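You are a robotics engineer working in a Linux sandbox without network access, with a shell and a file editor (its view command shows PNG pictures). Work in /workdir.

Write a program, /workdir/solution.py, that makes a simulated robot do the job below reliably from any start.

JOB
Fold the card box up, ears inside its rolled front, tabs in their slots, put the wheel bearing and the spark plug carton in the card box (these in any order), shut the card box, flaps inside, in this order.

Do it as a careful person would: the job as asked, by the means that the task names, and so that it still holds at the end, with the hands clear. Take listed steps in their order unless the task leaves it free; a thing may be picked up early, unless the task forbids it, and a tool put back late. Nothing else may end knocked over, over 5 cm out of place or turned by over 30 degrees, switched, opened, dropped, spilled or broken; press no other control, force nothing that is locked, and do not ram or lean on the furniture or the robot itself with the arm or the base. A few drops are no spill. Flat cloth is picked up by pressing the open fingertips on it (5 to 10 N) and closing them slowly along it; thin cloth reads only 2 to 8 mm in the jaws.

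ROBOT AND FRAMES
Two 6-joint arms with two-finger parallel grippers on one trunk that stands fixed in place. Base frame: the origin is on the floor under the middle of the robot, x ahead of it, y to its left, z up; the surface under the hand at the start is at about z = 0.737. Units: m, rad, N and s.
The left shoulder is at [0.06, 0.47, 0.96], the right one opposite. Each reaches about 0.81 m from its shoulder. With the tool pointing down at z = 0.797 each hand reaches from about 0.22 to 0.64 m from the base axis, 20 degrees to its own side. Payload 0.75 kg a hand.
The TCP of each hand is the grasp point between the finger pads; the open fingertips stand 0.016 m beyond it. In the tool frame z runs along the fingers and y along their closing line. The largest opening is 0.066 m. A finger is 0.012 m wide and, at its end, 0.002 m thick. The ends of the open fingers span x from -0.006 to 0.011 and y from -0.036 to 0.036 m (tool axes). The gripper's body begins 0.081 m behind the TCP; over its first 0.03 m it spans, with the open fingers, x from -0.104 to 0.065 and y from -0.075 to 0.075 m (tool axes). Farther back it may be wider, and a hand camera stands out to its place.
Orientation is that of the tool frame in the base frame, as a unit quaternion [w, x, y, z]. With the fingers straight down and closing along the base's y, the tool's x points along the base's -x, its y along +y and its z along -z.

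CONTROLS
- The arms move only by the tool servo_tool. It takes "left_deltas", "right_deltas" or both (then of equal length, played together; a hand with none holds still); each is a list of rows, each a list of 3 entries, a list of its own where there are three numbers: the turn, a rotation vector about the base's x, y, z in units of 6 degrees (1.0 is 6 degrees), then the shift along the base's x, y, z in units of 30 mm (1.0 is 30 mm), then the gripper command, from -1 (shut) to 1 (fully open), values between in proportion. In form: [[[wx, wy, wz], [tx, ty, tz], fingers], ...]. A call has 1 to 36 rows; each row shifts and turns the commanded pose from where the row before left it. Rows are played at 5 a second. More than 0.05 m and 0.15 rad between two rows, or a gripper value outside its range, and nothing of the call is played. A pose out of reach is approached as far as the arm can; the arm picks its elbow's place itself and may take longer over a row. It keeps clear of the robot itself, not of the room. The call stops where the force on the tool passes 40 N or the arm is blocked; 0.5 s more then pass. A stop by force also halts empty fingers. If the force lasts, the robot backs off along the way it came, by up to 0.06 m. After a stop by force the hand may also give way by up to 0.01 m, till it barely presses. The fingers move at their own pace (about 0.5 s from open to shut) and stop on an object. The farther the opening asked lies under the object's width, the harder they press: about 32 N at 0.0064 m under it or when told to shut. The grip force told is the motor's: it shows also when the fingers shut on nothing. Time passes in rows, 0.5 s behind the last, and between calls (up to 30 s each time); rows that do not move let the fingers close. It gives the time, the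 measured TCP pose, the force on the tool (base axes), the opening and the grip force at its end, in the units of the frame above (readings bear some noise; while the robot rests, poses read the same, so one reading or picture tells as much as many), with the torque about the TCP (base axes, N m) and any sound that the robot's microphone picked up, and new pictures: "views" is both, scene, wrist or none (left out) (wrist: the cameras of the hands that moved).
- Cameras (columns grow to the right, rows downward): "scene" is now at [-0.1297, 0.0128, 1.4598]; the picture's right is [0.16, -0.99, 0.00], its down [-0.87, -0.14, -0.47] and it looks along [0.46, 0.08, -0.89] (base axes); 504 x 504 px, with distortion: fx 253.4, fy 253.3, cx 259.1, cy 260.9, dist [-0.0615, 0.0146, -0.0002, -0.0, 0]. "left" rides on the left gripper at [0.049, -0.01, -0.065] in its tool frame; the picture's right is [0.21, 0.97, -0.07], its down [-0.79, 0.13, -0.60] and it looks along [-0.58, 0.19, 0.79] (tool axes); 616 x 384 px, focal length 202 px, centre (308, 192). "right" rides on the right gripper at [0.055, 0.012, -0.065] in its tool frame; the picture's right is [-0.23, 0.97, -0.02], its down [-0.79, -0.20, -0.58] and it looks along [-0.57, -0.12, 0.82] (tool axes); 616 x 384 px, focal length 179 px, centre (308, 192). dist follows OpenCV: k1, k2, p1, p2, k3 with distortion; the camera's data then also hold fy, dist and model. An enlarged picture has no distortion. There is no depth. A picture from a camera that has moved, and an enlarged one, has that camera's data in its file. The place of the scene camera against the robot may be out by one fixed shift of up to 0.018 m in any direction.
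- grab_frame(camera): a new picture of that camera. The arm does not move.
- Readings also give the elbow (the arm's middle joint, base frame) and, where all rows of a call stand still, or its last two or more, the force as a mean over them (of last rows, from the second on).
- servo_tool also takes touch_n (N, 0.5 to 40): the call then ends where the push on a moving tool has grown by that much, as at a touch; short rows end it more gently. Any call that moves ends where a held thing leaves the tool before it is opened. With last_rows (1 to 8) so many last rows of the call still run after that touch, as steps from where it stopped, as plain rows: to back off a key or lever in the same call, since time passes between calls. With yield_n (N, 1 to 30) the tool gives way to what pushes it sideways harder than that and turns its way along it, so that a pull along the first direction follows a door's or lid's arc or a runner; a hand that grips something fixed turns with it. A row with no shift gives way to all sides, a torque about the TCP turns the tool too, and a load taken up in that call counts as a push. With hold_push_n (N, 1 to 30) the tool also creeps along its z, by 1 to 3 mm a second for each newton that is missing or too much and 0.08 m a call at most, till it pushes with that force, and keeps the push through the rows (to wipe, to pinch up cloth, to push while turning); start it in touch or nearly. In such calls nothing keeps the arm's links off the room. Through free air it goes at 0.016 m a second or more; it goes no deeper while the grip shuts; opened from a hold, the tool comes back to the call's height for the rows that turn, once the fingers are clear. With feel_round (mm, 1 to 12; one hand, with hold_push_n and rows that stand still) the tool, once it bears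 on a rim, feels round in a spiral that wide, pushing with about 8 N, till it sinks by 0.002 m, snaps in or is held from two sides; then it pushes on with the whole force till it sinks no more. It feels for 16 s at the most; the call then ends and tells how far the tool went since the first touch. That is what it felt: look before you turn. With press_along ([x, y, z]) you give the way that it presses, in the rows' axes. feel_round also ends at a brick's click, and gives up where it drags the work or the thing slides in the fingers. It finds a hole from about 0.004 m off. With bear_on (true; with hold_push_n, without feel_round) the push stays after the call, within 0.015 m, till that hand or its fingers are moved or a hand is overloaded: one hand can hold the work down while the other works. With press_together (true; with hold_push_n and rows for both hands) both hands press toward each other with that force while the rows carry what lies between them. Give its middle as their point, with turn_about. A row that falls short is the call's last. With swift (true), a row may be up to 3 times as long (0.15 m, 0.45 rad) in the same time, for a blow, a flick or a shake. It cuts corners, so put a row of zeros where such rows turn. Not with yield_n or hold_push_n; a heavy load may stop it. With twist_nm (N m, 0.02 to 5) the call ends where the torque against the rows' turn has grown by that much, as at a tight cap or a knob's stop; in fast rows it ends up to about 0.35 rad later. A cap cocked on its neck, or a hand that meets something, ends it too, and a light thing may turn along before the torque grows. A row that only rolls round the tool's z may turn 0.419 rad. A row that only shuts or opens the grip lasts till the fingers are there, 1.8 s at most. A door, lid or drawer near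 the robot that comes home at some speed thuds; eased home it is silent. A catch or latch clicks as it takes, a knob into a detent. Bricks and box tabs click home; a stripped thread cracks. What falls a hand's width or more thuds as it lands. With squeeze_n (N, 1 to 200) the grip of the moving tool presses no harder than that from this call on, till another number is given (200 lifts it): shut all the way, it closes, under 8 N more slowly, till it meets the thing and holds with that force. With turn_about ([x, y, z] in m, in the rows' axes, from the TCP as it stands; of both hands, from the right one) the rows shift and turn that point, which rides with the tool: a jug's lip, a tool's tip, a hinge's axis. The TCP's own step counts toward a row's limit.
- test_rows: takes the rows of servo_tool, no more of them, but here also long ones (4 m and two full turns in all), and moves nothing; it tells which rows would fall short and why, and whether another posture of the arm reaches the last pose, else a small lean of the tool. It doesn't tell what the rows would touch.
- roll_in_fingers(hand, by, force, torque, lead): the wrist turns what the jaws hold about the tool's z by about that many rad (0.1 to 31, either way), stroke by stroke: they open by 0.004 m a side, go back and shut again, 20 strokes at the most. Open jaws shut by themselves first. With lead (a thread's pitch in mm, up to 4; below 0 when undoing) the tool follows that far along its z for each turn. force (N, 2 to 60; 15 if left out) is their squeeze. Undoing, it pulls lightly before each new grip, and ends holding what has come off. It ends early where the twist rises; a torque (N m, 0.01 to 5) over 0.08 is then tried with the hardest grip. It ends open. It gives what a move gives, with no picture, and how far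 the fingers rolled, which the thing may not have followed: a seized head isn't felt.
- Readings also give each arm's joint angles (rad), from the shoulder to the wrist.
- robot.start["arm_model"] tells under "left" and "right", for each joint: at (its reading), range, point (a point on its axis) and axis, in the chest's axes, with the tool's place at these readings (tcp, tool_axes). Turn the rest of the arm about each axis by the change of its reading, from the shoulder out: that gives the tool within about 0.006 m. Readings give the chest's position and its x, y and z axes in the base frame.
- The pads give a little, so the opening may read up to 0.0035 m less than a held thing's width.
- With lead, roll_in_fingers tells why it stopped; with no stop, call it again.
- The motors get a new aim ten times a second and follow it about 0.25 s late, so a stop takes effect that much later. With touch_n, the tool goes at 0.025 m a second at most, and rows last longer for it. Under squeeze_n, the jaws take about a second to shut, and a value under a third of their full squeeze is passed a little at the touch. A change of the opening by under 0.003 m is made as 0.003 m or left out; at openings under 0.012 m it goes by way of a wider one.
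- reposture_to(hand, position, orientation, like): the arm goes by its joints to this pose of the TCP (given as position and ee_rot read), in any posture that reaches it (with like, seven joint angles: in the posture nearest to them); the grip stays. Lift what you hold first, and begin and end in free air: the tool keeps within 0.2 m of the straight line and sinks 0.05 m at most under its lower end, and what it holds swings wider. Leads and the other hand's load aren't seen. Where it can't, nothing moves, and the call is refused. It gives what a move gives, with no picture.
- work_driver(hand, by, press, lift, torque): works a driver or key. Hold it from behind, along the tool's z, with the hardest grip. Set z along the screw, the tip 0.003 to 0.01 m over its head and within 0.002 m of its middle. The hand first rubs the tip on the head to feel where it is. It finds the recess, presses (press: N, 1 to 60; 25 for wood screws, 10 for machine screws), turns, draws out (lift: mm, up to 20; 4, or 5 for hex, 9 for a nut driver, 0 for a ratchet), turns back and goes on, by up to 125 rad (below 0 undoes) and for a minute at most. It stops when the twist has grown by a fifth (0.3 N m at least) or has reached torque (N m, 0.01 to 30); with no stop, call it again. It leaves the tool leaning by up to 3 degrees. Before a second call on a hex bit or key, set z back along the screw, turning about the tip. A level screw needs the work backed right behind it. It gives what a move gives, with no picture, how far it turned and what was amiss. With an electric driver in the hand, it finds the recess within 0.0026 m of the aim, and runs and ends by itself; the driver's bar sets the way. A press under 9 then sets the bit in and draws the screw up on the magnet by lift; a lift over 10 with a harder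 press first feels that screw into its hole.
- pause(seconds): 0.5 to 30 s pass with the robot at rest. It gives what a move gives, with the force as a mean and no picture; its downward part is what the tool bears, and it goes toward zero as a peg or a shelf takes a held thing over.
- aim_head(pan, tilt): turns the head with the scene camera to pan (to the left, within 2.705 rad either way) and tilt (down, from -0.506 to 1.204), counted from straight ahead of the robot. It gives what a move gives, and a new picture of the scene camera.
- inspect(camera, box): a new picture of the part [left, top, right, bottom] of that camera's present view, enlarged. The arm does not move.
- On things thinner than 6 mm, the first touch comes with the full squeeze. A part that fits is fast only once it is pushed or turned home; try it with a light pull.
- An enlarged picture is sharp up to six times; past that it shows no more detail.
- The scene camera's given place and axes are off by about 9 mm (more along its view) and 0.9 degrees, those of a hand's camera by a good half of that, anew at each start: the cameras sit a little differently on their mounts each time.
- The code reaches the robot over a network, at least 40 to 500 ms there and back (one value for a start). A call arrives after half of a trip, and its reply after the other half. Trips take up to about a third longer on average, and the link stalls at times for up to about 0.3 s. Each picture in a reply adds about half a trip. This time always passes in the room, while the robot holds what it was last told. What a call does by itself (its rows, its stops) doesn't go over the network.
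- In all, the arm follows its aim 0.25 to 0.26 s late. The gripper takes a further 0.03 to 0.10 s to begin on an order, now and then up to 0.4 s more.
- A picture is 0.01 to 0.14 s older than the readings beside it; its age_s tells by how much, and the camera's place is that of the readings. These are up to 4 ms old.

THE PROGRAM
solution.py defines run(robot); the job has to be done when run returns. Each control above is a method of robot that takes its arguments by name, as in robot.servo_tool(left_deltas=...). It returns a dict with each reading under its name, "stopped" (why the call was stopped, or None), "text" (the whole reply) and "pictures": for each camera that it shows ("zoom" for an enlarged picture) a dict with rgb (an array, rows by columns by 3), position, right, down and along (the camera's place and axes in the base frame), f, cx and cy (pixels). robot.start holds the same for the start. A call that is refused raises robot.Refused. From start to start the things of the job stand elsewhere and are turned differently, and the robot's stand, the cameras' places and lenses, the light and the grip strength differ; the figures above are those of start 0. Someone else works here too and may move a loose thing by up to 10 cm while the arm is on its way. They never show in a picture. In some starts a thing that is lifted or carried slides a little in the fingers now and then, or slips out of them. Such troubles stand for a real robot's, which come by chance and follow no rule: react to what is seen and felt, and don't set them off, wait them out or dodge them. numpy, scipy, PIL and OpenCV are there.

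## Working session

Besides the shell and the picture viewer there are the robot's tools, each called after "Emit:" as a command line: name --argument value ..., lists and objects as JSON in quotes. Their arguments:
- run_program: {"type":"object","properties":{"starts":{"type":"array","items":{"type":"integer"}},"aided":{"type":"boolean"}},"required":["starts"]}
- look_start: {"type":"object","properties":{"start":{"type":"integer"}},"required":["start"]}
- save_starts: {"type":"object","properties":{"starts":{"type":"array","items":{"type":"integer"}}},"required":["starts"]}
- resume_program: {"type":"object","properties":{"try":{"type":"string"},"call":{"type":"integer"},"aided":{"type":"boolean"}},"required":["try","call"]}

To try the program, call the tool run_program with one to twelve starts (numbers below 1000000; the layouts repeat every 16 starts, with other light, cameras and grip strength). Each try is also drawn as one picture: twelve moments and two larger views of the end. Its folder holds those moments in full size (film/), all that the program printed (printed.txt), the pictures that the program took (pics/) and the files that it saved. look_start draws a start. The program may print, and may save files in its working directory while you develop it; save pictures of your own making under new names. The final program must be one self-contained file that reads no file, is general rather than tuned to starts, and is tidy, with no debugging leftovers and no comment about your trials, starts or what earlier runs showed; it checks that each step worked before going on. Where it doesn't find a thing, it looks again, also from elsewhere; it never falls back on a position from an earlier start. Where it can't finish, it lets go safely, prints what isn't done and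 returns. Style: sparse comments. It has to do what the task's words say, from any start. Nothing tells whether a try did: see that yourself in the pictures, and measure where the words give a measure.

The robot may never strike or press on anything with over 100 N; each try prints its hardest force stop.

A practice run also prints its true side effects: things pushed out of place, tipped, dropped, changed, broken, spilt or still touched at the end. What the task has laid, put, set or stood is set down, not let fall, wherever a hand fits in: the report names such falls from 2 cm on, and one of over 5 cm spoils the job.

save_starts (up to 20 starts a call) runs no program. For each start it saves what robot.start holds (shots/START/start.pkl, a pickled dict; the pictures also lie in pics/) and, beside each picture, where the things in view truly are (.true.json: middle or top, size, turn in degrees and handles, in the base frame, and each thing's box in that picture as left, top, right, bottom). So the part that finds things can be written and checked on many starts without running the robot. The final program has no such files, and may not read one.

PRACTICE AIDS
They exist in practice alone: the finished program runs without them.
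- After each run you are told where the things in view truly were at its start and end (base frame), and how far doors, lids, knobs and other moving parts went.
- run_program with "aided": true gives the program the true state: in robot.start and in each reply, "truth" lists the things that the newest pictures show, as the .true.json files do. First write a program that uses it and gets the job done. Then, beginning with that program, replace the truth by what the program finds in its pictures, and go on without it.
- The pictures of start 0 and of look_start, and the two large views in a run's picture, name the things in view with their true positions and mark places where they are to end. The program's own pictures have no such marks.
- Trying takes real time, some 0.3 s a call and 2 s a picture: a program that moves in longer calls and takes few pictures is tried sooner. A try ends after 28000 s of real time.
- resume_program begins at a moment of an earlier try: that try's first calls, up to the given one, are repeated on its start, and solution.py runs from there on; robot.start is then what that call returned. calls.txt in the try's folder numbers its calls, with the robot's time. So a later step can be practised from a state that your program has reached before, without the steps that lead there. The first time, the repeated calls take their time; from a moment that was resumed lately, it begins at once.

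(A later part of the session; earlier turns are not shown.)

```bash
cd /workdir && sed -n 500,1000p solution.py
```

```text
# ---------------------------------------------------------------- the box as it is folded

def mirrored(half):
    return half + [(-x, y) for x, y in half[::-1]]


def build_panels():
    """For each panel: its parent, a point on its crease, the way it leads from there, and its flat outline."""
    panels = {
        "bottom": (None, None, None, mirrored([(81.5, -71.5), (81.5, 71.5)])),
        "front": ("bottom", (0, -71.5), (0, -1), mirrored([(83, -119.7), (83, -71.5)])),
        "top": ("front", (0, -119.7), (0, -1), mirrored([(78.9, -126.3), (79.2, -119.7)])),
        "inner": ("top", (0, -126.3), (0, -1), mirrored([(27.8, -172.9), (29.5, -175.8), (61, -175.8), (62.4, -172.9),
                                                         (76.2, -172.9), (78.9, -126.3)])),
        "back": ("bottom", (0, 71.5), (0, 1), mirrored([(81.5, 71.5), (81.5, 119.7)])),
        "lid": ("back", (0, 119.7), (0, 1), mirrored([(77.3, 119.7), (77.3, 253)])),
        "flap": ("lid", (0, 253), (0, 1), mirrored([(72.1, 253), (60.9, 292.7)]))}
    for s in (1, -1):
        for name, parent, point, way, outline in (
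                ("side", "bottom", (81.5, 0), (1, 0), [(81.5, -68), (129.7, -68), (129.7, 68), (81.5, 68)]),
                ("front ear", ("side", s), (0, -68), (0, -1),
                 [(85, -128.6), (117.6, -128.6), (128, -109), (128, -68), (85, -68)]),
                ("back ear", ("side", s), (0, 68), (0, 1),
                 [(85, 68), (128, 68), (128, 103.5), (118.1, 123.6), (85, 123.6)]),
                ("wing", "lid", (77, 0), (1, 0), [(77, 126.3), (85.1, 127.5), (92.8, 132.6), (101.4, 141.9),
                                                  (109.4, 154.2), (117.3, 170), (117.3, 230.6), (77, 246)])):
            panels[name, s] = parent, (s * point[0], point[1]), (s * way[0], way[1]), [(s * x, y) for x, y in outline[::s]]
    return panels


PANELS = build_panels()
FLAT = {name: 0.0 for name in PANELS if name != "bottom"}


def cut_sides(name):
    """Which sides of a panel's outline are cut edges and not creases."""
    creases = [(vec(*point), vec(*way)) for other, (parent, point, way, _) in PANELS.items()
               if parent and name in (other, parent)]
    outline = np.array(PANELS[name][3])
    return [not any(abs((a - point) @ way) + abs((b - point) @ way) < 1 for point, way in creases)
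            for a, b in zip(outline, np.roll(outline, -1, 0))]


def panel_frames(place, angles):
    """For each panel, the turn and shift that take its flat coordinates into the room."""
    frames = {"bottom": (place.axes, place.origin)}
    for name in FLAT:
        parent, point, way, _ = PANELS[name]
        pivot, turn = vec(*point, CARD / 2), turned(vec(way[1], -way[0], 0) * angles[name])
        axes, origin = frames[parent]
        frames[name] = axes @ turn, origin + axes @ (pivot - turn @ pivot)
    return frames


def box_points(place, angles):
    return np.vstack([(edge_points(np.array(PANELS[name][3]), 6)[0] + CARD / 2 * UP) @ axes.T + origin
                      for name, (axes, origin) in panel_frames(place, angles).items()])


def render(view, place, angles):
    """A drawing of the box at twice the view's size, card light and cut edges darker, with its depths."""
    size = 2 * np.array(view.rgb.shape[:2])
    shade, depth = np.full(size, 0.45, np.float32), np.full(size, 1e5, np.float32)
    for name, (axes, origin) in panel_frames(place, angles).items():
        outer = np.pad(PANELS[name][3], ((0, 0), (0, 1))) @ axes.T + origin
        inner = outer + CARD * axes[:, 2]
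        faces = [(inner, axes[:, 2], 1.0), (outer, -axes[:, 2], 1.0)]
        for i, cut in enumerate(cut_sides(name)):
            j = (i + 1) % len(outer)
            normal = unit(np.cross(outer[j] - outer[i], axes[:, 2]))
            faces.append((np.array([outer[i], outer[j], inner[j], inner[i]]), normal, 0.2 if cut or normal[2] < 0.3 else 1.0))
        for corners, normal, light in faces:
            distance = normal @ (corners[0] - view.position)
            pixels = 2 * view.project(corners) + 0.5
            low, high = np.maximum(pixels.min(0).astype(int), 0), np.minimum(pixels.max(0).astype(int) + 2, size[::-1])
            if distance > -1 or np.any(high <= low):
                continue
            mask = np.zeros(high[::-1] - low[::-1], np.uint8)
            cv2.fillPoly(mask, [np.round((pixels - low) * 16).astype(np.int32)], 1, shift=4)
            u, v = (((np.arange(low[k], high[k]) - 0.5) / 2 - view.centre[k]) / view.f for k in (0, 1))
            n, far = normal @ view.axes, (corners - view.position) @ view.axes[:, 2]
            z = np.clip(distance / np.minimum(n[0] * u + n[1] * v[:, None] + n[2], -1e-6), far.min(), far.max())
            window = np.s_[low[1]:high[1], low[0]:high[0]]
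            nearer = (mask > 0) & (z < depth[window])
            depth[window][nearer], shade[window][nearer] = z[nearer], light * (0.7 + 0.3 * normal[2])
    return shade, depth


def bands(picture, pixels, normals, reach):
    """Samples of a picture on narrow bands across edges: by edge, by step across it, by step along it."""
    steps = np.arange(-reach - 0.5, reach + 0.51, 0.5)
    along = normals[:, ::-1] * (1, -1)
    spots = (pixels[:, None] + normals[:, None] * steps[:, None])[:, :, None] \
        + along[:, None, None] * np.arange(-4, 4.1)[:, None]
    return map_coordinates(picture, [spots[..., 1], spots[..., 0]], order=1, mode="nearest")


def plain_card(view, *band):
    """How much the picture looks like a face of card along bands: warm and light, and not dashed as cut edges are."""
    rgb = cv2.GaussianBlur(view.rgb.astype(np.float32), (0, 0), 0.6)
    return bands(warmth(rgb), *band).mean(2) - 1.5 * bands(np.sqrt(rgb[..., :2].sum(2) + 20), *band).std(2)


def slope(profiles):
    return profiles[:, 2:] - profiles[:, :-2]


def match_edges(view, place, angles, reach):
    """Seeks the drawing's edges in the picture: panel numbers, flat points, pixels, normals and how well they match."""
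    shade, depth = render(view, place, angles)
    drawing = cv2.GaussianBlur(cv2.resize(shade, view.rgb.shape[1::-1], interpolation=cv2.INTER_AREA), (0, 0), 1.0)
    parts = []
    for number, (name, (axes, origin)) in enumerate(panel_frames(place, angles).items()):
        points, outward = edge_points(np.array(PANELS[name][3]))
        points[:, 2] = CARD * (axes[:, 2] @ (view.position - origin) > 0)
        parts.append((np.full(len(points), number), points, points @ axes.T + origin, np.cross(outward, UP) @ axes.T))
    numbers, points, spots, along = (np.concatenate(part) for part in zip(*parts))
    pixels = view.project(spots)
    normals = (view.project(spots + along) - pixels)[:, ::-1] * (1, -1)
    normals /= np.linalg.norm(normals, axis=1)[:, None] + 1e-9
    behind = map_coordinates(cv2.dilate(depth, np.ones((3, 3))), (2 * pixels.T + 0.5)[::-1], order=0, mode="nearest")
    expected = slope(bands(drawing, pixels, normals, 4).mean(2))
    in_shade = np.all(np.abs(place.local(spots)) < (86, 76, 6), 1)
    seen = view.holds(pixels) & ((spots - view.position) @ view.axes[:, 2] < behind + 3) \
        & (np.abs(expected[:, 6:11]).max(1) > 0.08) & ~view.hides(spots) & ~in_shade
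    numbers, points, pixels, normals, expected = (a[seen] for a in (numbers, points, pixels, normals, expected))
    windows = np.lib.stride_tricks.sliding_window_view(slope(plain_card(view, pixels, normals, reach + 4.5)), 17, 1)
    fit = np.einsum("ijk,ik->ij", windows, expected) / np.linalg.norm(expected, axis=1)[:, None]
    likeness = fit / np.sqrt(np.sum(windows ** 2, 2) + 0.3)
    rows, k = np.arange(len(fit)), (fit * np.maximum(likeness, 0) ** 2)[:, 1:-1].argmax(1) + 1
    a, b, c = fit[rows, k - 1], fit[rows, k], fit[rows, k + 1]
    offset = k / 2 - reach - 0.5 + np.clip(0.25 * (a - c) / np.minimum(a - 2 * b + c, -1e-6), -0.5, 0.5)
    good = (likeness[rows, k] > 0.6) & (b >= np.maximum(a, c))
    return numbers, points, pixels + normals * offset[:, None], normals, good


def fit_box(views, place, angles, spreads, reaches=(12, 6, 3, 2)):
    """Fits the box's place, and the crease angles named in spreads; also gives the share of edges that agree."""
    names, guess = list(spreads), angles
    for reach in reaches:
        matches = [match_edges(view, place, angles, reach) for view in views]
        agree = np.concatenate([match[-1] for match in matches])
        if agree.sum() < 30:
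            return place, angles, 0.0

        def unpack(x, start=place):
            return Place(start.origin + vec(x[0], x[1], 0), start.yaw + x[2]), {**guess, **dict(zip(names, x[3:]))}

        def misfit(x):
            axes, origins = (np.array(part) for part in zip(*panel_frames(*unpack(x)).values()))
            error = np.concatenate([
                np.sum((view.project(np.einsum("ijk,ik->ij", axes[numbers], points) + origins[numbers]) - pixels) * normals, 1)
                for view, (numbers, points, pixels, normals, _) in zip(views, matches)])[agree] / max(reach / 6, 0.6)
            return np.append(np.sign(error) * np.sqrt(np.log1p(error ** 2)),
                             [2 * (a - guess[name]) / spreads[name] for name, a in zip(names, x[3:])])

        found = least_squares(misfit, [0, 0, 0] + [angles[name] for name in names], method="lm", xtol=1e-4, ftol=1e-4)
        place, angles = unpack(found.x)
    return place, angles, np.sum(np.abs(found.fun[:agree.sum()]) < 1.3) / len(agree)


def seek_box(view, place, angles):
    """Rough place of a box that is not where it was, from the slopes of its drawing."""
    def slopes(picture):
        picture = cv2.GaussianBlur(cv2.resize(picture, (252, 252), interpolation=cv2.INTER_AREA), (0, 0), 1.5)
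        field = np.dstack(np.gradient(picture))
        return field / (np.linalg.norm(field, axis=2, keepdims=True) + 0.2)

    seen, best = slopes(warmth(view.rgb)), (-np.inf, place)
    middle = view.on_level(view.centre, place.origin[2])
    for yaw in place.yaw + np.arange(-30, 31, 3):
        trial = Place(middle - about_z(yaw) @ vec(0, 55, 0), yaw)
        drawn = slopes(8 * render(view, trial, angles)[0])
        score = cv2.matchTemplate(np.pad(seen, ((70, 70), (70, 70), (0, 0))), drawn, cv2.TM_CCORR)
        i, j = np.unravel_index(score.argmax(), score.shape)
        if score[i, j] > best[0]:
            pixel = view.project(trial.origin) + vec(j - 70, i - 70) * len(view.rgb) / 252
            best = score[i, j], Place(view.on_level(pixel, place.origin[2]), yaw)
    return best[1]


def support(views, place, angles):
    """Counts the edges that show where they should against those that do not."""
    return sum(np.sum(match_edges(view, place, angles, 2.5)[-1] - 0.5) for view in views)


# ---------------------------------------------------------------- the things to pack

class Item:
    """Where a thing lies: the middle of its foot, the heading of its length, its width and its length."""

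    def __init__(self, foot, heading, width, length):
        self.foot, self.heading, self.width, self.length = foot, heading, width, length

    def moved(self, foot, heading):
        return Item(foot, heading, self.width, self.length)

    def rim(self):
        """Points round its top."""
        if self.length == self.width:
            return self.foot + [(self.width / 2 * cos(a), self.width / 2 * sin(a), 20) for a in range(0, 360, 20)]
        points = edge_points(np.array(mirrored([(self.length / 2, -self.width / 2), (self.length / 2, self.width / 2)])), 8)[0]
        return self.foot + points @ about_z(self.heading).T + 22 * UP


def spot_bearing(view, near, radius):
    """The bearing, by its red seal between two steel rings."""
    xs, ys = (np.arange(c - radius, c + radius) for c in near[:2])
    top = view.from_above(xs, ys, near[2] + 18).astype(np.float32)
    redness, best = top[..., 0] - top[..., 1], (35.0, None)
    distance = np.hypot(*np.mgrid[-30:31, -30:31])
    for size in np.arange(44, 61, 2.0):
        seal, inner, outer = (np.clip(1.5 * (width * size - np.abs(distance - middle * size)), 0, 1)
                              for middle, width in ((0.365, 0.058), (0.26, 0.04), (0.47, 0.04)))
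        score = np.minimum(*(cv2.filter2D(redness, -1, seal / seal.sum() - steel / steel.sum()) for steel in (inner, outer)))
        i, j = np.unravel_index(score.argmax(), score.shape)
        if score[i, j] > best[0]:
            best = score[i, j], Item(vec(xs[i], ys[j], near[2]), 0.0, size, size)
    return best[1]


def blue_patches(view):
    """Outlines of the blue parts of a picture, from deep blue to blue that is pale with sheen."""
    red, green, blue = cv2.GaussianBlur(view.rgb.astype(np.float32), (0, 0), 0.8).transpose(2, 0, 1)
    vivid = blue > 1.25 * red + 18
    for depth in (2.1, 1.6, 1.35, 1.15, 0.9):
        mask = ((blue > depth * (red + 5)) & (blue > min(depth, 1.08) * green)).astype(np.uint8)
        mask = cv2.morphologyEx(cv2.morphologyEx(mask, cv2.MORPH_CLOSE, np.ones((9, 9))), cv2.MORPH_OPEN, np.ones((3, 3)))
        for patch in cv2.findContours(mask, cv2.RETR_EXTERNAL, cv2.CHAIN_APPROX_SIMPLE)[0]:
            if cv2.contourArea(patch) > 150 and vivid[cv2.fillPoly(0 * mask, [patch], 1) > 0].mean() > 0.2:
                yield patch[:, 0].astype(float)


def spot_carton(view, near, radius):
    """The carton, as a blue patch with the outline of a long block whose lower part may be in the shade."""
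    ways = np.array([(cos(a), sin(a)) for a in range(0, 360, 6)]).T
    block = np.array([(x, y, z) for x in (-0.5, 0.5) for y in (-0.5, 0.5) for z in (0, 1)])
    usual, best = vec(88, 24, 22, 2), (2.5, None)
    for patch in blue_patches(view):
        (x, y), sides, turn = cv2.minAreaRect(view.on_level(patch, near[2] + 11)[:, :2].astype(np.float32))
        if not 65 < max(sides) < 140 or min(sides) < 15 or np.hypot(x - near[0], y - near[1]) > 1.5 * radius:
            continue
        scale = np.linalg.norm(vec(x, y, near[2]) - view.position) / view.f

        def misfit(p):
            corners = np.maximum(block * p[3:6], (-np.inf, -np.inf, p[6]))
            corners = view.project(corners @ about_z(p[2]).T + vec(p[0], p[1], near[2]))
            return np.append(scale * ((corners @ ways).max(0) - (patch @ ways).max(0) - 1), (p[3:] - usual) / vec(2, 0.6, 0.6, 8))

        found = least_squares(misfit, [x, y, turn + 90 * (sides[1] > sides[0]), *usual], loss="soft_l1")
        scatter = np.sqrt(np.mean(found.fun ** 2))
        if scatter < best[0]:
            best = scatter, Item(vec(*found.x[:2], near[2]), found.x[2], found.x[4], found.x[3])
    return best[1]


# ---------------------------------------------------------------- looking and calibrating

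NOMINAL_BENCH = 742.0
# Tilt about the way from the shoulder, tilt along it, roll and height of the hand for the calibration pictures.
SURVEY = [(0, 10, 0, 170), (22, 5, 45, 120), (10, 25, 90, 130), (-18, 5, 75, 90), (0, 30, 0, 75),
          (18, 5, -75, 90), (-10, 25, -90, 130), (-22, 5, -45, 120), (0, -12, 0, 110)]


class Bench(Rig):
    """The robot with what it has measured of itself and of the box."""

    def __init__(self, robot):
        super().__init__(robot)
        self.place = None
        self.angles, self.loose = dict(FLAT), set()
        self.shots, self.surveyed = [], []
        self.scene_fix = np.zeros(3), np.eye(3)
        for arm in self.arms:
            view = View(robot.start["pictures"][arm.side])
            tcp, axes = arm.tcp(arm.measured_q)
            arm.mount, arm.focal = (axes.T @ (view.position - tcp), axes.T @ view.axes), view.f

    def parking(self, arm):
        return vec(330, 60 - 400 * arm.sign, 1000), tool(20 * arm.sign)

    def aim_head(self, pan):
        self.head = self.note(self.robot.aim_head(pan=pan, tilt=0.95))["pictures"]["scene"]

    def zoom(self, point, radius):
        """An enlarged scene picture round a point."""
        head = View(self.head)
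        local = (point - head.position - self.scene_fix[0]) @ (self.scene_fix[1] @ head.axes)
        lens = np.array([[head.f, 0, self.head["cx"]], [0, self.head.get("fy", head.f), self.head["cy"]], [0, 0, 1]])
        u, v = cv2.projectPoints(local[None], np.zeros(3), np.zeros(3), lens,
                                 np.array(self.head.get("dist", np.zeros(5)), float))[0].ravel()
        side = len(head.rgb)
        half = int(np.clip(head.f * radius / local[2], side / 12, side / 2))
        u, v = (int(np.clip(c, half, side - half)) for c in (u, v))
        reply = self.robot.inspect(camera="scene", box=[u - half, v - half, u + half, v + half])
        view = View(reply["pictures"]["zoom"])
        view.position, view.axes = view.position + self.scene_fix[0], self.scene_fix[1] @ view.axes
        return view

    def hand_view(self, arm, reply=None):
        reply = reply or self.robot.grab_frame(camera=arm.side)
        view = View(reply["pictures"][arm.side])
        place_hand_view(view, arm, arm.measured_q, arm.error)
        return view

    def survey_pose(self, arm, sideways, forward, roll, height):
        target = self.place.world((0, 40 - 70 * arm.sign, 0))
        way = unit((target - arm.shoulder) * (1, 1, 0))
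        axes = turned(way * sideways) @ tool(np.degrees(np.arctan2(way[1], way[0])), forward, roll)
        sight = axes @ vec(-0.3, 0, 0.95)
        tip = target + sight * (height + 80) / sight[2] - axes @ (arm.mount[0] - TIP)
        tip[2] = max(tip[2], target[2] + 70)
        body = tip[0] - 130 * axes[0, 2]
        tip[0] += np.clip(body, 270, 460) - body
        while arm.solve((tip, axes))[2] < 45:
            tip -= 10 * way
        return tip, axes

    def survey(self, stations):
        """Calibrates arms and cameras on the flat blank; False if too few of the pictures agree."""
        index, shots = len(self.surveyed), list(self.shots)
        for arm in self.arms:
            for station in stations:
                reply = self.move(arm, self.survey_pose(arm, *station), speed=30, opening=FULL_OPENING, rest=2, views="wrist")
                view = self.hand_view(arm, reply)
                edges = align_view(view, self.place, (12, 5, 3, 2) if index else (40, 25, 12, 5, 3, 2))
                if len(edges[0]) > 70:
                    shots.append((index, arm, arm.measured_q, view, edges))
                view.rgb = None
            self.move(arm, self.parking(arm), speed=35)
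        places = self.surveyed + [self.place]
        while all(2 * sum(shot[:2] == (index, arm) for shot in shots) > len(stations) for arm in self.arms):
            places, scatter = calibrate(self.arms, shots, places)
            if scatter.max() < 1.0:
                self.shots, self.surveyed, self.place = shots, places, places[-1]
                self.align_scene(self.zoom(self.place.world((0, 58, 0)), 290))
                return True
            del shots[scatter.argmax()]
        return False

    def align_scene(self, view):
        position, axes = view.position, view.axes
        rough = spot_blank(view, self.place.origin[2]) or self.place
        turn = about_z(self.place.yaw - rough.yaw)
        view.position, view.axes = self.place.origin + turn @ (position - rough.origin), turn @ axes
        align_view(view, self.place, (12, 6, 3, 2, 2))
        self.scene_fix = self.scene_fix[0] + view.position - position, view.axes @ axes.T @ self.scene_fix[1]

    def look(self, choices=(), radius=270):
        """Measures where the box stands and how its loose panels lie; choices are angles that some creases may have."""
        views = [self.zoom(self.place.world((0, 55, 20)), radius)]
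        single = bool(choices) and len(choices[0]) == 1
        views += [self.hand_view(arm) for arm in self.arms if single and self.place.local(arm.pose[0])[2] > 120]
        for view in views:
            view.covers = np.vstack([arm.balls(arm.measured_q, arm.width) for arm in self.arms])
        spreads = dict.fromkeys(self.loose, 3.0)
        place, angles, share = fit_box(views[:1], self.place, self.angles, spreads)
        if share < 0.55:
            other = fit_box(views[:1], seek_box(views[0], self.place, self.angles), self.angles, spreads)
            place, angles, share = max((place, angles, share), other, key=lambda fit: fit[2])
        if choices:
            def merit(choice):
                surprise = sum(abs(angle - self.angles[name]) for name, angle in choice.items())
                return support(views, place, {**angles, **choice}) - min(surprise / 2, 5 + surprise / 6, 11)

            self.loose.update(choices[0])
            spreads.update(dict.fromkeys(choices[0], 10.0))
            fits = [fit_box(views, place, {**angles, **choice}, spreads, (6, 3, 2))
                    for choice in sorted(choices, key=merit)[-1 if single else -6:]]
            place, angles, closer = max(fits, key=lambda fit: fit[2])
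            share = max(share, closer)
        if share < 0.34:
            raise Failed("the box is not in sight")
        self.place, self.angles = place, {name: min(angle, 100) for name, angle in angles.items()}


# ---------------------------------------------------------------- folding

X, Y = vec(1, 0, 0), vec(0, 1, 0)
TRAVEL = 85.0
BACK_CREASE = vec(0, 72, 1.5)


def pad(axes, facing, opening):
    """From the fingertip whose pad faces this way to the point between the fingertips."""
    return axes[:, 1] * np.sign(axes[:, 1] @ facing) * opening / 2


def on_lid(back, lid, along, off):
    """A point outside the lid, for given angles of the back wall and the lid."""
    return BACK_CREASE + about_x(back) @ (48.5 * Y + about_x(lid) @ vec(0, along, -off))


class Folder(Bench):
    """The moves that fold the box. Points and tool axes are given in the box's axes."""

    def at(self, arm):
        return self.place.local(arm.pose[0])

    def go(self, arm, axes, *points, **options):
        return self.move(arm, *[self.place.pose(point, axes) for point in points], **options)

    def path(self, arm, steps):
        """One row for each step: (point, axes, opening) or (point, axes, opening, push)."""
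        return [(arm.solve(self.place.pose(*step[:2])), step[2], self.place.axes @ (step[3] if step[3:] else np.zeros(3)))
                for step in steps]

    def trail(self, arm, steps, **options):
        return self.play({arm: self.path(arm, steps)}, **options)

    def easing(self, arm):
        tip, axes = arm.goal
        return [(arm.solve((tip + UP * 5 * s ** 2, axes)), arm.opening, arm.push * max(0, 1 - 1.3 * s))
                for s in np.linspace(0, 1, 9)[1:]]

    def rise(self, arm, height=TRAVEL):
        tip, axes = arm.goal
        if arm.push.any():
            self.play({arm: self.easing(arm)}, exact=False)
        climb = self.place.origin[2] + height - tip[2]
        if climb > 1:
            self.move(arm, (tip + UP * climb, axes), speed=18, exact=False)

    def hover(self, arm, axes, point, opening=None, height=TRAVEL):
        """Brings the hand over a point, above the walls."""
        self.rise(arm, height)
        self.swing(arm, self.place.pose(vec(point[0], point[1], height), axes), opening=opening)

    def retire(self, arm):
        self.rise(arm)
        self.swing(arm, self.parking(arm), speed=35)

    def confirm(self):
        before = self.place
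        self.look()
        if before.off(self.place) > 9:
            raise Failed("the box has moved")

    def hold(self, arm, x, y, opening, lean=38, skew=0, roll=0, force=21, slide=0):
        """Pins the box's bottom to the bench."""
        axes = tool((90 - skew) * arm.sign, lean, roll)
        self.hover(arm, axes, (x - slide, y), opening)
        self.confirm()
        self.go(arm, axes, (x - slide, y, 20), (x, y, 16), speed=15, rest=3)
        self.go(arm, axes, (x, y, 4), speed=3)
        self.press(arm, (0, 0, -force))
        self.confirm()

    def stand_by(self, *arms):
        for arm in arms:
            self.hover(arm, tool(90 * arm.sign, 25), (10, 60 - 210 * arm.sign), FULL_OPENING, 130)

    def drag(self, target):
        """Slides the flat blank to another place, with a fingertip of each hand on an ear."""
        def pose(arm, point):
            way = point[:2] - arm.shoulder[:2]
            return point, tool(np.degrees(np.arctan2(way[1], way[0])), np.interp(np.linalg.norm(way), (500, 720), (0, 40)))

        def awkward(ears):
            return sum(max(0, abs(start.world(ear)[0] - 390) - 125) for ear in ears) + 20 * (ears[0][0] == ears[1][0])

        start = self.place
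        ears = min([(vec(106 * a, 94, CARD), vec(-106 * b, -96, CARD)) for a in (1, -1) for b in (1, -1)], key=awkward)
        for arm, ear in zip(self.arms, ears):
            self.swing(arm, pose(arm, start.world(ear + 55 * UP)), opening=0)
            self.move(arm, pose(arm, start.world(ear + 12 * UP)), speed=15, rest=1)
            self.move(arm, pose(arm, start.world(ear)), speed=3)
            self.press(arm, (0, 0, -10))
        far = max(np.linalg.norm(target.world(ear) - start.world(ear)) for ear in ears)
        places = start.toward(target, int(far / 7) + 5)
        self.play({arm: [(arm.solve(pose(arm, b.world(ear))), 0, 5 * unit(b.world(ear) - a.world(ear)) - 10 * UP)
                         for a, b in zip(places, places[1:])] for arm, ear in zip(self.arms, ears)}, rest=2)
        self.place = target
        self.play({arm: self.easing(arm) for arm in self.arms})
        for arm in self.arms:
            self.rise(arm)

    def sideways(self, arm, side, lean, tilt):
        """Tool axes with the jaws across the box, the body tilted to the arm's own end and leant to a side."""
        return about_x(tilt * arm.sign) @ about_y(lean * side) @ tool(90 * arm.sign)

    def reach_under(self, arm, first, out):
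        """Sets a fingertip on the bench outside an edge and slides it in to the first step of a lift."""
        point, axes, opening, push = first
        outside = point + 11 * out
        self.hover(arm, axes, outside, opening)
        self.go(arm, axes, outside + 9 * UP, speed=15, rest=2)
        self.trail(arm, [(outside + z * UP, axes, opening, min(z - 3, 0) * UP) for z in (6, 3, 1, 0, 0)]
                   + [(point + d * out, axes, opening, -3 * UP - 2 * out) for d in (9, 7, 5, 3, 1, 0)]
                   + [(point, axes, opening, s * push - (3 - 2 * s) * UP) for s in (0.4, 0.6, 0.8, 1)])

    def pry(self, angle=38):
        """Breaks the far side's crease: that side is pinned, and the near edge is lifted by friction."""
        arm, axes = self.left, self.sideways(self.left, -1, 9, 0)

        def step(a, force=9):
            way = -X * cos(a) + UP * sin(a)
            return 81.5 * X + 211 * way + pad(axes, X, 60), axes, 60, -force * way

        self.hold(self.right, 95, -10, 0, skew=20, force=18)
        self.reach_under(arm, step(0), -X)
```

```bash
cd /workdir && sed -n 1000,1380p solution.py
```

```text
        self.reach_under(arm, step(0), -X)
        self.trail(arm, [step(a) for a in (0.5, 1.2, *np.arange(2.5, angle, 2))], rest=10)
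        self.trail(arm, [step(a, min(9, a - 10)) for a in np.arange(angle, 9, -2.0)])
        self.go(arm, axes, step(10)[0] - 6 * X, speed=4)
        self.rise(arm)
        self.rise(self.right)

    def take(self, arm, axes, point):
        """Grips a wall from above."""
        above = point - 30 * axes[:, 2]
        self.hover(arm, axes, above, 30)
        self.go(arm, axes, above, point, speed=12, rest=2)
        self.grip(arm, 0)
        if not 0.8 < arm.width < 12:
            raise Failed("the wall is not in the jaws")
        arm.carrying = True

    def let_go(self, arm):
        arm.carrying = False
        if arm.push.any():
            self.press(arm, (0, 0, 0))
        self.grip(arm, 28)
        tip, axes = arm.goal
        self.move(arm, (tip - 30 * axes[:, 2], axes), speed=15, exact=False)
        self.rise(arm)

    def free_hands(self):
        for arm in self.arms:
            if arm.carrying or arm.opening == 0 and arm.width > 1:
                self.let_go(arm)
            self.rise(arm)
        self.stand_by(self.right, self.left)

    def withdraw(self):
        self.free_hands()
        for arm in self.arms:
            self.retire(arm)

    def regain(self, choices=()):
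        """Looks at the box, and again farther round and with the hands out of the way if it is not seen."""
        try:
            self.look(choices)
        except Failed:
            self.withdraw()
            self.look(choices, 400)

    def tip(self, arm, crease, turn):
        """Tips the gripped box about a crease whose panel the other hand pins, which leaves that panel ajar."""
        point, axes = self.place.local(arm.goal[0]), self.place.axes.T @ arm.goal[1]
        steps = [(crease + turned(turn * s) @ (point - crease), turned(turn * s) @ axes, 0) for s in np.linspace(0, 1, 19)]
        self.trail(arm, steps, rest=12)
        self.trail(arm, steps[:8:-1])
        self.rise(self.left if arm is self.right else self.right, 45)
        self.trail(arm, steps[8::-1], rest=1)

    def fold(self, arm, axes, name, shift, length, angle, dwell):
        """Turns a panel that lies ajar up about its crease and on over to the angle; shift is along the crease."""
        out = vec(*PANELS[name][2], 0)
        crease, first = vec(*PANELS[name][1], CARD / 2) + shift, self.angles[name]
        first += (self.angles["top"] * 0.55 + self.angles["inner"] * 0.45) * (name == "front")
        upright = 90 - np.degrees(np.arcsin(-axes[:, 2] @ out))

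        def step(a, effort=1):
            along, under = out * cos(a) + UP * sin(a), out * sin(a) - UP * cos(a)
            back = out * cos(max(a, upright)) + UP * sin(max(a, upright))
            depth = min(length * sin(first) / sin(upright) + (a - first) / 7, 12)
            opening = np.interp(a, (30, 100), (60, 18))
            push = -min(230 / length, (a - first) / 3) * under - np.interp(a, (30, 70), (7, 0)) * along
            return crease + CARD / 2 * under + length * along - depth * back + pad(axes, -out, opening), axes, opening, effort * push

        def reached():
            tip = self.at(arm) - pad(axes, -out, arm.width) - crease - 5 * abs(axes[2, 0]) * UP
            return np.degrees(np.arctan2(tip[2], tip @ out) + CARD / 2 / np.hypot(tip[2], tip @ out))

        self.reach_under(arm, step(first, first < 20), out)
        aim = angle - 12 * (dwell > 0)
        self.trail(arm, [step(a) for a in np.linspace(first, aim, int(3 + (aim - first) / 5))], rest=2)
        for _ in range(3 * (dwell > 0)):
            short = min(angle - reached(), 15)
            if short > 1:
                self.trail(arm, [step(aim + s * short) for s in (0.3, 0.6, 0.9)], rest=2)
                aim += 0.9 * short
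        self.trail(arm, [step(aim)], rest=5 * dwell)
        self.trail(arm, [step(a, 0) for a in np.linspace(aim, 0.55 * angle, 8)])
        self.rise(arm, max(TRAVEL, length + 15))

    def fold_ear(self, arm, side, angle, dwell):
        """Sweeps an ear round with one finger and pinches it toward its side wall."""
        end = -arm.sign

        def axes(a):
            return self.sideways(arm, side, np.interp(a, (-20, 40), (4 * end - 8, 0)), 28)

        def step(a):
            inner = 81.5 - 38 * sin(a) + np.interp(a, (0, 90, 150), (6, 0, -1))
            outer = np.interp(a, (110, 145), (max(100, inner + 14), 84))
            y = 68 + max(38 * cos(a) + 6 * sin(a), -34)
            return vec(side * (inner + outer) / 2, end * y, np.interp(a, (0, 100), (20, 25))), axes(a), outer - inner

        behind = vec(side * 120, end * 62, 20)
        self.hover(arm, axes(-40), behind, 14)
        self.go(arm, axes(-40), behind, speed=15, rest=1)
        self.go(arm, axes(-40), step(-40)[0], speed=6)
        self.trail(arm, [step(a) for a in np.linspace(-40, angle, 26)], rest=int(5 * dwell))
        self.trail(arm, [(vec(side * (84 - opening / 2), end * 34, 25), axes(90), opening) for opening in range(30, 61, 6)])
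        self.go(arm, axes(90), vec(side * 54, end * 34, 60), speed=6)
        self.rise(arm)

    def lengthways(self, arm, lean, tilt=0):
        """Tool axes with the jaws along the box, the body leant to the arm's own end and tilted to the robot."""
        return about_x(lean * arm.sign) @ about_y(-tilt) @ DOWN

    def roll_front(self):
        """Stands the front wall up with one finger, rolls the inner wall over the ears and pinches it shut."""
        arm = self.right

        def step(y, z, lean, opening, push=(0, 0, 0)):
            axes = self.lengthways(arm, lean, 16 - lean / 2)
            return vec(0, y, z) + pad(axes, -Y, max(opening, 9)), axes, opening, vec(*push)

        def over(a):
            return step(-71.5 + 42 * sin(a) - 3 * cos(a), 49.4 + 38 * cos(a) + 1.5 * sin(a), np.interp(a, (30, 90), (32, 15)),
                        np.interp(a, (60, 90), (56, 50)), min(5, a / 8) * vec(0, cos(a), -sin(a)))

        def down(a):
            radius, lean = np.interp(a, (0, 60), (36, 40)), np.interp(a, (0, 20), (15, 0))
            y = -66.5 + radius * cos(a) + 1.5 * sin(a)
            return step(y, 49.4 - radius * sin(a) + 1.5 * cos(a), lean, (y + 76) / cos(lean), (0, 0, -5))

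        up = [step(-74.5 - 96 * cos(a), 96 * sin(a) - 12, 32, np.interp(a, (40, 90), (14, 56))) for a in np.arange(30, 90, 4.0)]
        self.clicks = 0
        self.hover(arm, up[0][1], up[0][0] - 20 * Y, 14, 110)
        self.go(arm, up[0][1], up[0][0] - 20 * Y, up[0][0], speed=10)
        self.trail(arm, up + [over(a) for a in np.arange(10, 91, 5.0)])
        self.trail(arm, [down(a) for a in np.arange(5, 63, 4.0)])
        self.trail(arm, [step(-75 + max(w, 9), 11, 0, w) for w in (26, 23, 20, 16, 12, 8, 4, 0)], rest=4)

    def seat_tabs(self):
        """Strokes the pinched inner wall down, in its middle and then over each tab, until both tabs have clicked."""
        arm = self.right
        y, axes = self.at(arm)[1], self.lengthways(arm, 0, 16)
        for x, squeeze in ((0, 4), (0, 8), (0, 12), (0, 12), (30, 12), (30, 14), (-30, 12), (-30, 14)):
            if abs(self.at(arm)[0] - x) > 15:
                self.grip(arm, 15)
                self.go(arm, axes, (x, y + 3, 15), speed=6, rest=1)
            self.grip(arm, 0, squeeze_n=squeeze)
            self.trail(arm, [(vec(x, y, z), axes, 0, -1.5 * squeeze * UP) for z in np.linspace(13, 7, 6)], rest=2)
            self.press(arm, (0, 0, 0), squeeze_n=3)
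            if self.clicks >= 2:
                break
            self.go(arm, axes, (x, y, 15), speed=3)
        self.grip(arm, 24, squeeze_n=200)

    def shift(self, arm, target):
        """Slides the box by the wall that the hand grips."""
        point, axes = self.place.local(arm.goal[0]), self.place.axes.T @ arm.goal[1]
        self.move(arm, target.pose(point + 2 * UP, axes), speed=10)
        self.move(arm, target.pose(point, axes), rest=1)
        self.place = target

    def lift_lid(self):
        """Breaks the back wall's crease by lifting the lid at its flap."""
        arm, axes = self.left, self.lengthways(self.left, 30)
        point = vec(0, 252, 1.5) - 18 * axes[:, 2]
        self.take(arm, axes, point)
        steps = [(BACK_CREASE + about_x(a) @ (point - BACK_CREASE), about_x(a) @ axes, 0) for a in np.linspace(0, 45, 19)]
        self.trail(arm, steps, rest=8)
        self.trail(arm, steps[:7:-1])
        self.let_go(arm)

    def push_lid_up(self):
        """Stands the back wall up against the ears and starts the lid's own crease."""
        arm, axes = self.left, tool(-90, 45)

        def step(back, lid, along):
            return on_lid(back, lid, along, 5), axes, 44

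        # Up to 45 degrees the lid rests on the fingers by its edge, beyond that on their tips.
        steps = [(on_lid(a, 0, 133.8, 1.5) - (0, 4, 17), axes, 44) for a in np.linspace(11, 45, 11)] \
            + [step(a, 0, np.interp(a, (50, 75), (118, 108))) for a in np.linspace(47, 90, 13)]
        self.hover(arm, axes, (0, 290), 44, 130)
        self.go(arm, axes, (0, 280, 22), steps[0][0], speed=12)
        self.trail(arm, steps)
        self.trail(arm, [step(90, a, 108 + a / 10) for a in np.linspace(0, 35, 10)], rest=25)
        self.trail(arm, [step(90 - 50 * s, 35 - 22 * s, 111) for s in np.linspace(0, 1, 14)])
        self.go(arm, axes, step(40, 13, 111)[0] + 50 * Y)

    def astride(self, back, height, lean, opening=FULL_OPENING, push=(0, 0, 0)):
        """A step for the left hand with one fingertip behind the back wall and the other over the lid."""
        axes = self.lengthways(self.left, lean)
        return BACK_CREASE + about_x(back) @ vec(0, height, -1) + pad(axes, -Y, opening), axes, opening, vec(*push)

    def lower_lid(self):
        """Leaves the lid ajar with its wings inside, under the left hand; the right hand backs the box."""
        arm, axes, stop = self.left, self.lengthways(self.left, 35), tool(90, 42)

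        def step(back, lid, along):
            return on_lid(back, lid, along, CARD) + pad(axes, Y, FULL_OPENING), axes, FULL_OPENING

        if self.angles["lid"] < 32:
            steps = [step(40 + 50 * s, 13 + 17 * s, 100 - 48 * s) for s in np.linspace(0, 1, 20)] \
                + [step(90, a, np.interp(a, (30, 65), (52, 57))) for a in np.linspace(30, 65, 12)]
        else:
            # Pushed any farther, a lid that is bent already would catch its wings on the back ears.
            steps = [self.astride(a, 38, 57, 0) for a in np.linspace(35, 90, 18)] \
                + [self.astride(90, 42, 57, opening, -4 * Y) for opening in np.linspace(0, FULL_OPENING, 8)] \
                + [self.astride(90, 42 - 5 * s, 57 - 22 * s, push=-4 * Y) for s in np.linspace(0, 1, 12)]
        self.hover(self.right, stop, (0, -92), 44)
        self.go(self.right, stop, (0, -92, 36), (0, -76, 36), speed=10)
        self.swing(arm, self.place.pose(steps[0][0] + vec(0, 30, 10), steps[0][1]), opening=steps[0][2])
        self.confirm()
        self.go(arm, steps[0][1], steps[0][0])
        self.trail(arm, steps, rest=3)

    def tuck_flap(self, angle):
        """Bends the flap in and lowers it behind the front wall, then presses the lid level.

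        The flap's spring is what keeps the box shut, so it is bent no farther than it needs to be.
        """
        left, right, axes = self.left, self.right, tool(90, 42)

        def both(lid, flap, short=0.0):
            force = np.interp(flap, (58, 100), (0, 5))
            point = on_lid(90, lid, 133.8, 0) + about_x(90 + lid + flap) @ vec(0, np.interp(lid, (71.5, 78), (30, 17)), -CARD / 2)
            return (self.astride(90, np.interp(lid, (63, 78), (36.5, 40)), np.interp(lid, (63, 77), (35, 18))),
                    (point + vec(0, short - 3.7, -3.3), axes, 44, force * about_x(90 + lid + flap)[:, 2]))

        def together(steps):
            self.play({arm: self.path(arm, own) for arm, own in zip(self.arms, zip(*steps))}, rest=2)

        self.go(right, axes, (0, -100, max(self.at(right)[2], 50)), (0, -100, 110), (0, -86, 104), speed=12)
        self.go(left, *both(64, 35)[0][1::-1], speed=2)
        together([both(64, flap) for flap in np.linspace(35, angle - 4, 18)])
        lag = [(arm.goal[0] - arm.pose[0]) @ self.place.axes[:, 1] for arm in self.arms]
        together([both(lid, angle - np.interp(lid, (64, 68, 73, 78), (4, 0, 0, 8)), np.clip(lag[1] - lag[0], -3, 5))
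                  for lid in np.linspace(64, 78, 12)])
        self.press(right, (0, 0, 0))
        self.go(right, axes, (0, -80, 70), (0, -75, 105), (0, -45, 100), (0, -45, 88), speed=10)
        self.go(right, axes, (0, -48, 53), speed=3, rest=24)
        self.go(right, axes, (0, -48, 95), (0, -110, 110), speed=15)

    def leave_lid(self):
        self.press(self.left, (0, 0, 0))
        self.go(self.left, self.lengthways(self.left, 20), *(self.at(self.left) + [(0, 12, 8), (0, 30, 60)]), speed=6)


# ---------------------------------------------------------------- moving the bearing and the carton

SPOTTERS = {"bearing": spot_bearing, "carton": spot_carton}
SQUEEZE = {"bearing": 28, "carton": 7}
PLATE_EDGE = 172.0


class Packer(Folder):
    def __init__(self, robot):
        super().__init__(robot)
        self.items = {}

    def peek(self, point, radius):
        """A picture round a point from the right hand."""
        self.swing(self.right, (point + radius * UP, tool(20)), opening=FULL_OPENING)
        view = self.hand_view(self.right)
        self.retire(self.right)
        return view

    def find(self, name):
        """Looks for a thing from the head, first where it was last seen, and failing that from the hand."""
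        looks = [(self.zoom, *self.items[name].foot[:2], 130)] if name in self.items else []
        looks += [(self.zoom, 405, y, 260) for y in (-110, 170, -330)]
        looks += [(self.peek, x, y, 200) for y in (-20, -200) for x in (320, 480)]
        for camera, x, y, radius in looks:
            middle = vec(x, y, self.place.origin[2])
            view = camera(middle, radius)
            item = SPOTTERS[name](view, middle, radius)
            if item and self.in_box(item):
                item = SPOTTERS[name](view, item.foot + CARD * UP, 40)
            if item:
                self.items[name] = item
                return item
        raise Failed(f"the {name} is not in sight")

    def in_box(self, item):
        return bool(np.all(np.abs(self.place.local(item.foot)[:2]) < (80, 68)))

    def strain(self, pose, opening, obstacles):
        """How awkward a pose is for the right arm: 0 if it is well within reach and clear of everything."""
        q = self.right.solve(pose)
        balls = self.right.balls(q, opening)[:-8]
        return sum(max(0, over) for over in (
            q[1] - 62, 36 - q[2], 18 - q[4], q[4] - 115, abs(q[5]) - 160, PLATE_EDGE + 15 - np.min(balls[:, 0] - balls[:, 3]),
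            np.max(balls[:, 3] - obstacles.query(balls[:, :3])[0])))

    def plan_grasp(self, name, target):
        """How awkward it is to move a thing to the target, and the tool axes for taking it and for setting it down."""
        item = self.items[name]
        obstacles = cKDTree(np.vstack([box_points(self.place, self.angles) - (0, 0, CARD)]
                                      + [other.rim() for other in self.items.values() if other is not item]))

        def best(foot, turns, lean, tilt):
            return min((sum(self.strain((foot + height * UP, tool(turn, lean) @ about_x(tilt)), min(item.width + 20, FULL_OPENING), obstacles)
                            for height in (5, 30, 60)) + abs(turn - 65) / 300, turn) for turn in turns)

        turns = range(-15, 151, 15) if item.length == item.width else None
        plans = []
        for lean, tilt in [(lean, tilt) for lean in (0, 8, 16, 24, 30, 36) for tilt in (0, -8, 8, -16, 16)]:
            (a, first), (b, last) = (best(thing.foot, turns or [(thing.heading + 45) % 180 - 45], lean, tilt)
                                     for thing in (item, target))
            plans.append((a + b + abs(lean - 8) / 30 + abs(tilt) / 5, first, last, lean, tilt))
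        cost, first, last, lean, tilt = min(plans)
        return cost, tool(first, lean) @ about_x(tilt), tool(last, lean) @ about_x(tilt)

    def pick(self, name, axes):
        arm, item = self.right, self.items[name]
        self.rise(arm, 110)
        self.swing(arm, (item.foot + 85 * UP, axes), opening=FULL_OPENING)
        reply = self.move(arm, (item.foot + 55 * UP, axes), speed=12, rest=2, views="wrist")
        view = self.hand_view(arm, reply)
        close = SPOTTERS[name](view, item.foot, 110) or item
        if np.linalg.norm(close.foot - item.foot) > 12 or abs(sin(close.heading - item.heading)) > 0.2:
            raise Failed(f"the {name} has moved")
        opening = min(item.width + 20, FULL_OPENING)
        self.move(arm, (close.foot + 32 * UP, axes), speed=8, opening=opening, rest=1)
        self.move(arm, (close.foot + (5 + abs(axes[2, 1]) * opening / 2) * UP, axes), speed=6, rest=2)
        self.grip(arm, 0, squeeze_n=SQUEEZE[name])
        if abs(arm.width - item.width) > 8:
            raise Failed(f"the {name} is not in the jaws")
        arm.carrying = True
        return arm.pose[0][2] - close.foot[2]

    def rake(self, item):
        """Draws a thing that lies too far off to be gripped nearer, by its far top edge."""
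        arm = self.right
        way = (item.foot - arm.shoulder) * (1, 1, 0)
        axes = tool(np.degrees(np.arctan2(way[1], way[0])), 45)
        point = item.foot + unit(way) * min(27, 728 - np.linalg.norm(way)) + 19 * UP
        self.rise(arm, 110)
        self.swing(arm, (point + 65 * UP, axes), opening=12)
        self.move(arm, (point, axes), (point - 60 * unit(unit(way) + X), axes), speed=5, rest=2, exact=False)
        self.rise(arm)

    def carry(self, name, target):
        """Moves a thing close above the bench, rising only where a wall or the other thing is in the way."""
        arm, item = self.right, self.items[name]
        cost, axes, there = self.plan_grasp(name, target)
        if cost > 12 and np.linalg.norm((item.foot - arm.shoulder)[:2]) > 615:
            return self.rake(item)
        grip = self.pick(name, axes)
        obstacles = np.vstack([box_points(self.place, self.angles)] + [other.rim() for other in self.items.values() if other is not item])
        obstacles = obstacles[obstacles[:, 2] < self.place.origin[2] + 55]
        start, end = (arm.goal[0], axes), (target.foot + grip * UP, there)
        poses = [blend(start, end, s) for s in np.linspace(0, 1, int(np.linalg.norm(end[0] - start[0]) / 15) + 3)]
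        path = [start]
        for a, b in zip(poses, poses[1:]):
            near = np.linalg.norm((obstacles - b[0])[:, :2], axis=1) < item.length / 2 + 35
            height = obstacles[near, 2].max(initial=item.foot[2] - 8) + grip + 22
            path += [(vec(*point[:2], height), turn) for point, turn in ((a, b) if abs(height - path[-1][0][2]) > 5 else (b,))]
        try:
            self.move(arm, *path, (end[0] + 14 * UP, there), speed=14)
        except Failed:
            if not arm.carrying:
                raise
            self.rise(arm)
            self.move(arm, (start[0] + 80 * UP, axes), (start[0] + 14 * UP, axes), speed=14)
            end = start
        finally:
            self.items[name] = item.moved(vec(*arm.pose[0][:2], item.foot[2]), target.heading)
        self.move(arm, (end[0] - UP, end[1]), speed=4, rest=2)

    def bring(self, name, aim):
        """Moves a thing as long as aim, which is told where it lies, gives a target for it."""
        arm = self.right
        for _ in range(8):
            target = aim(name, self.find(name))
            if target is None:
                return
            try:
                self.carry(name, target)
            except Failed as trouble:
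                print(f"Moving the {name} again: {trouble}.")
            arm.carrying = False
            self.grip(arm, min(target.width + 14, FULL_OPENING), squeeze_n=200)
```

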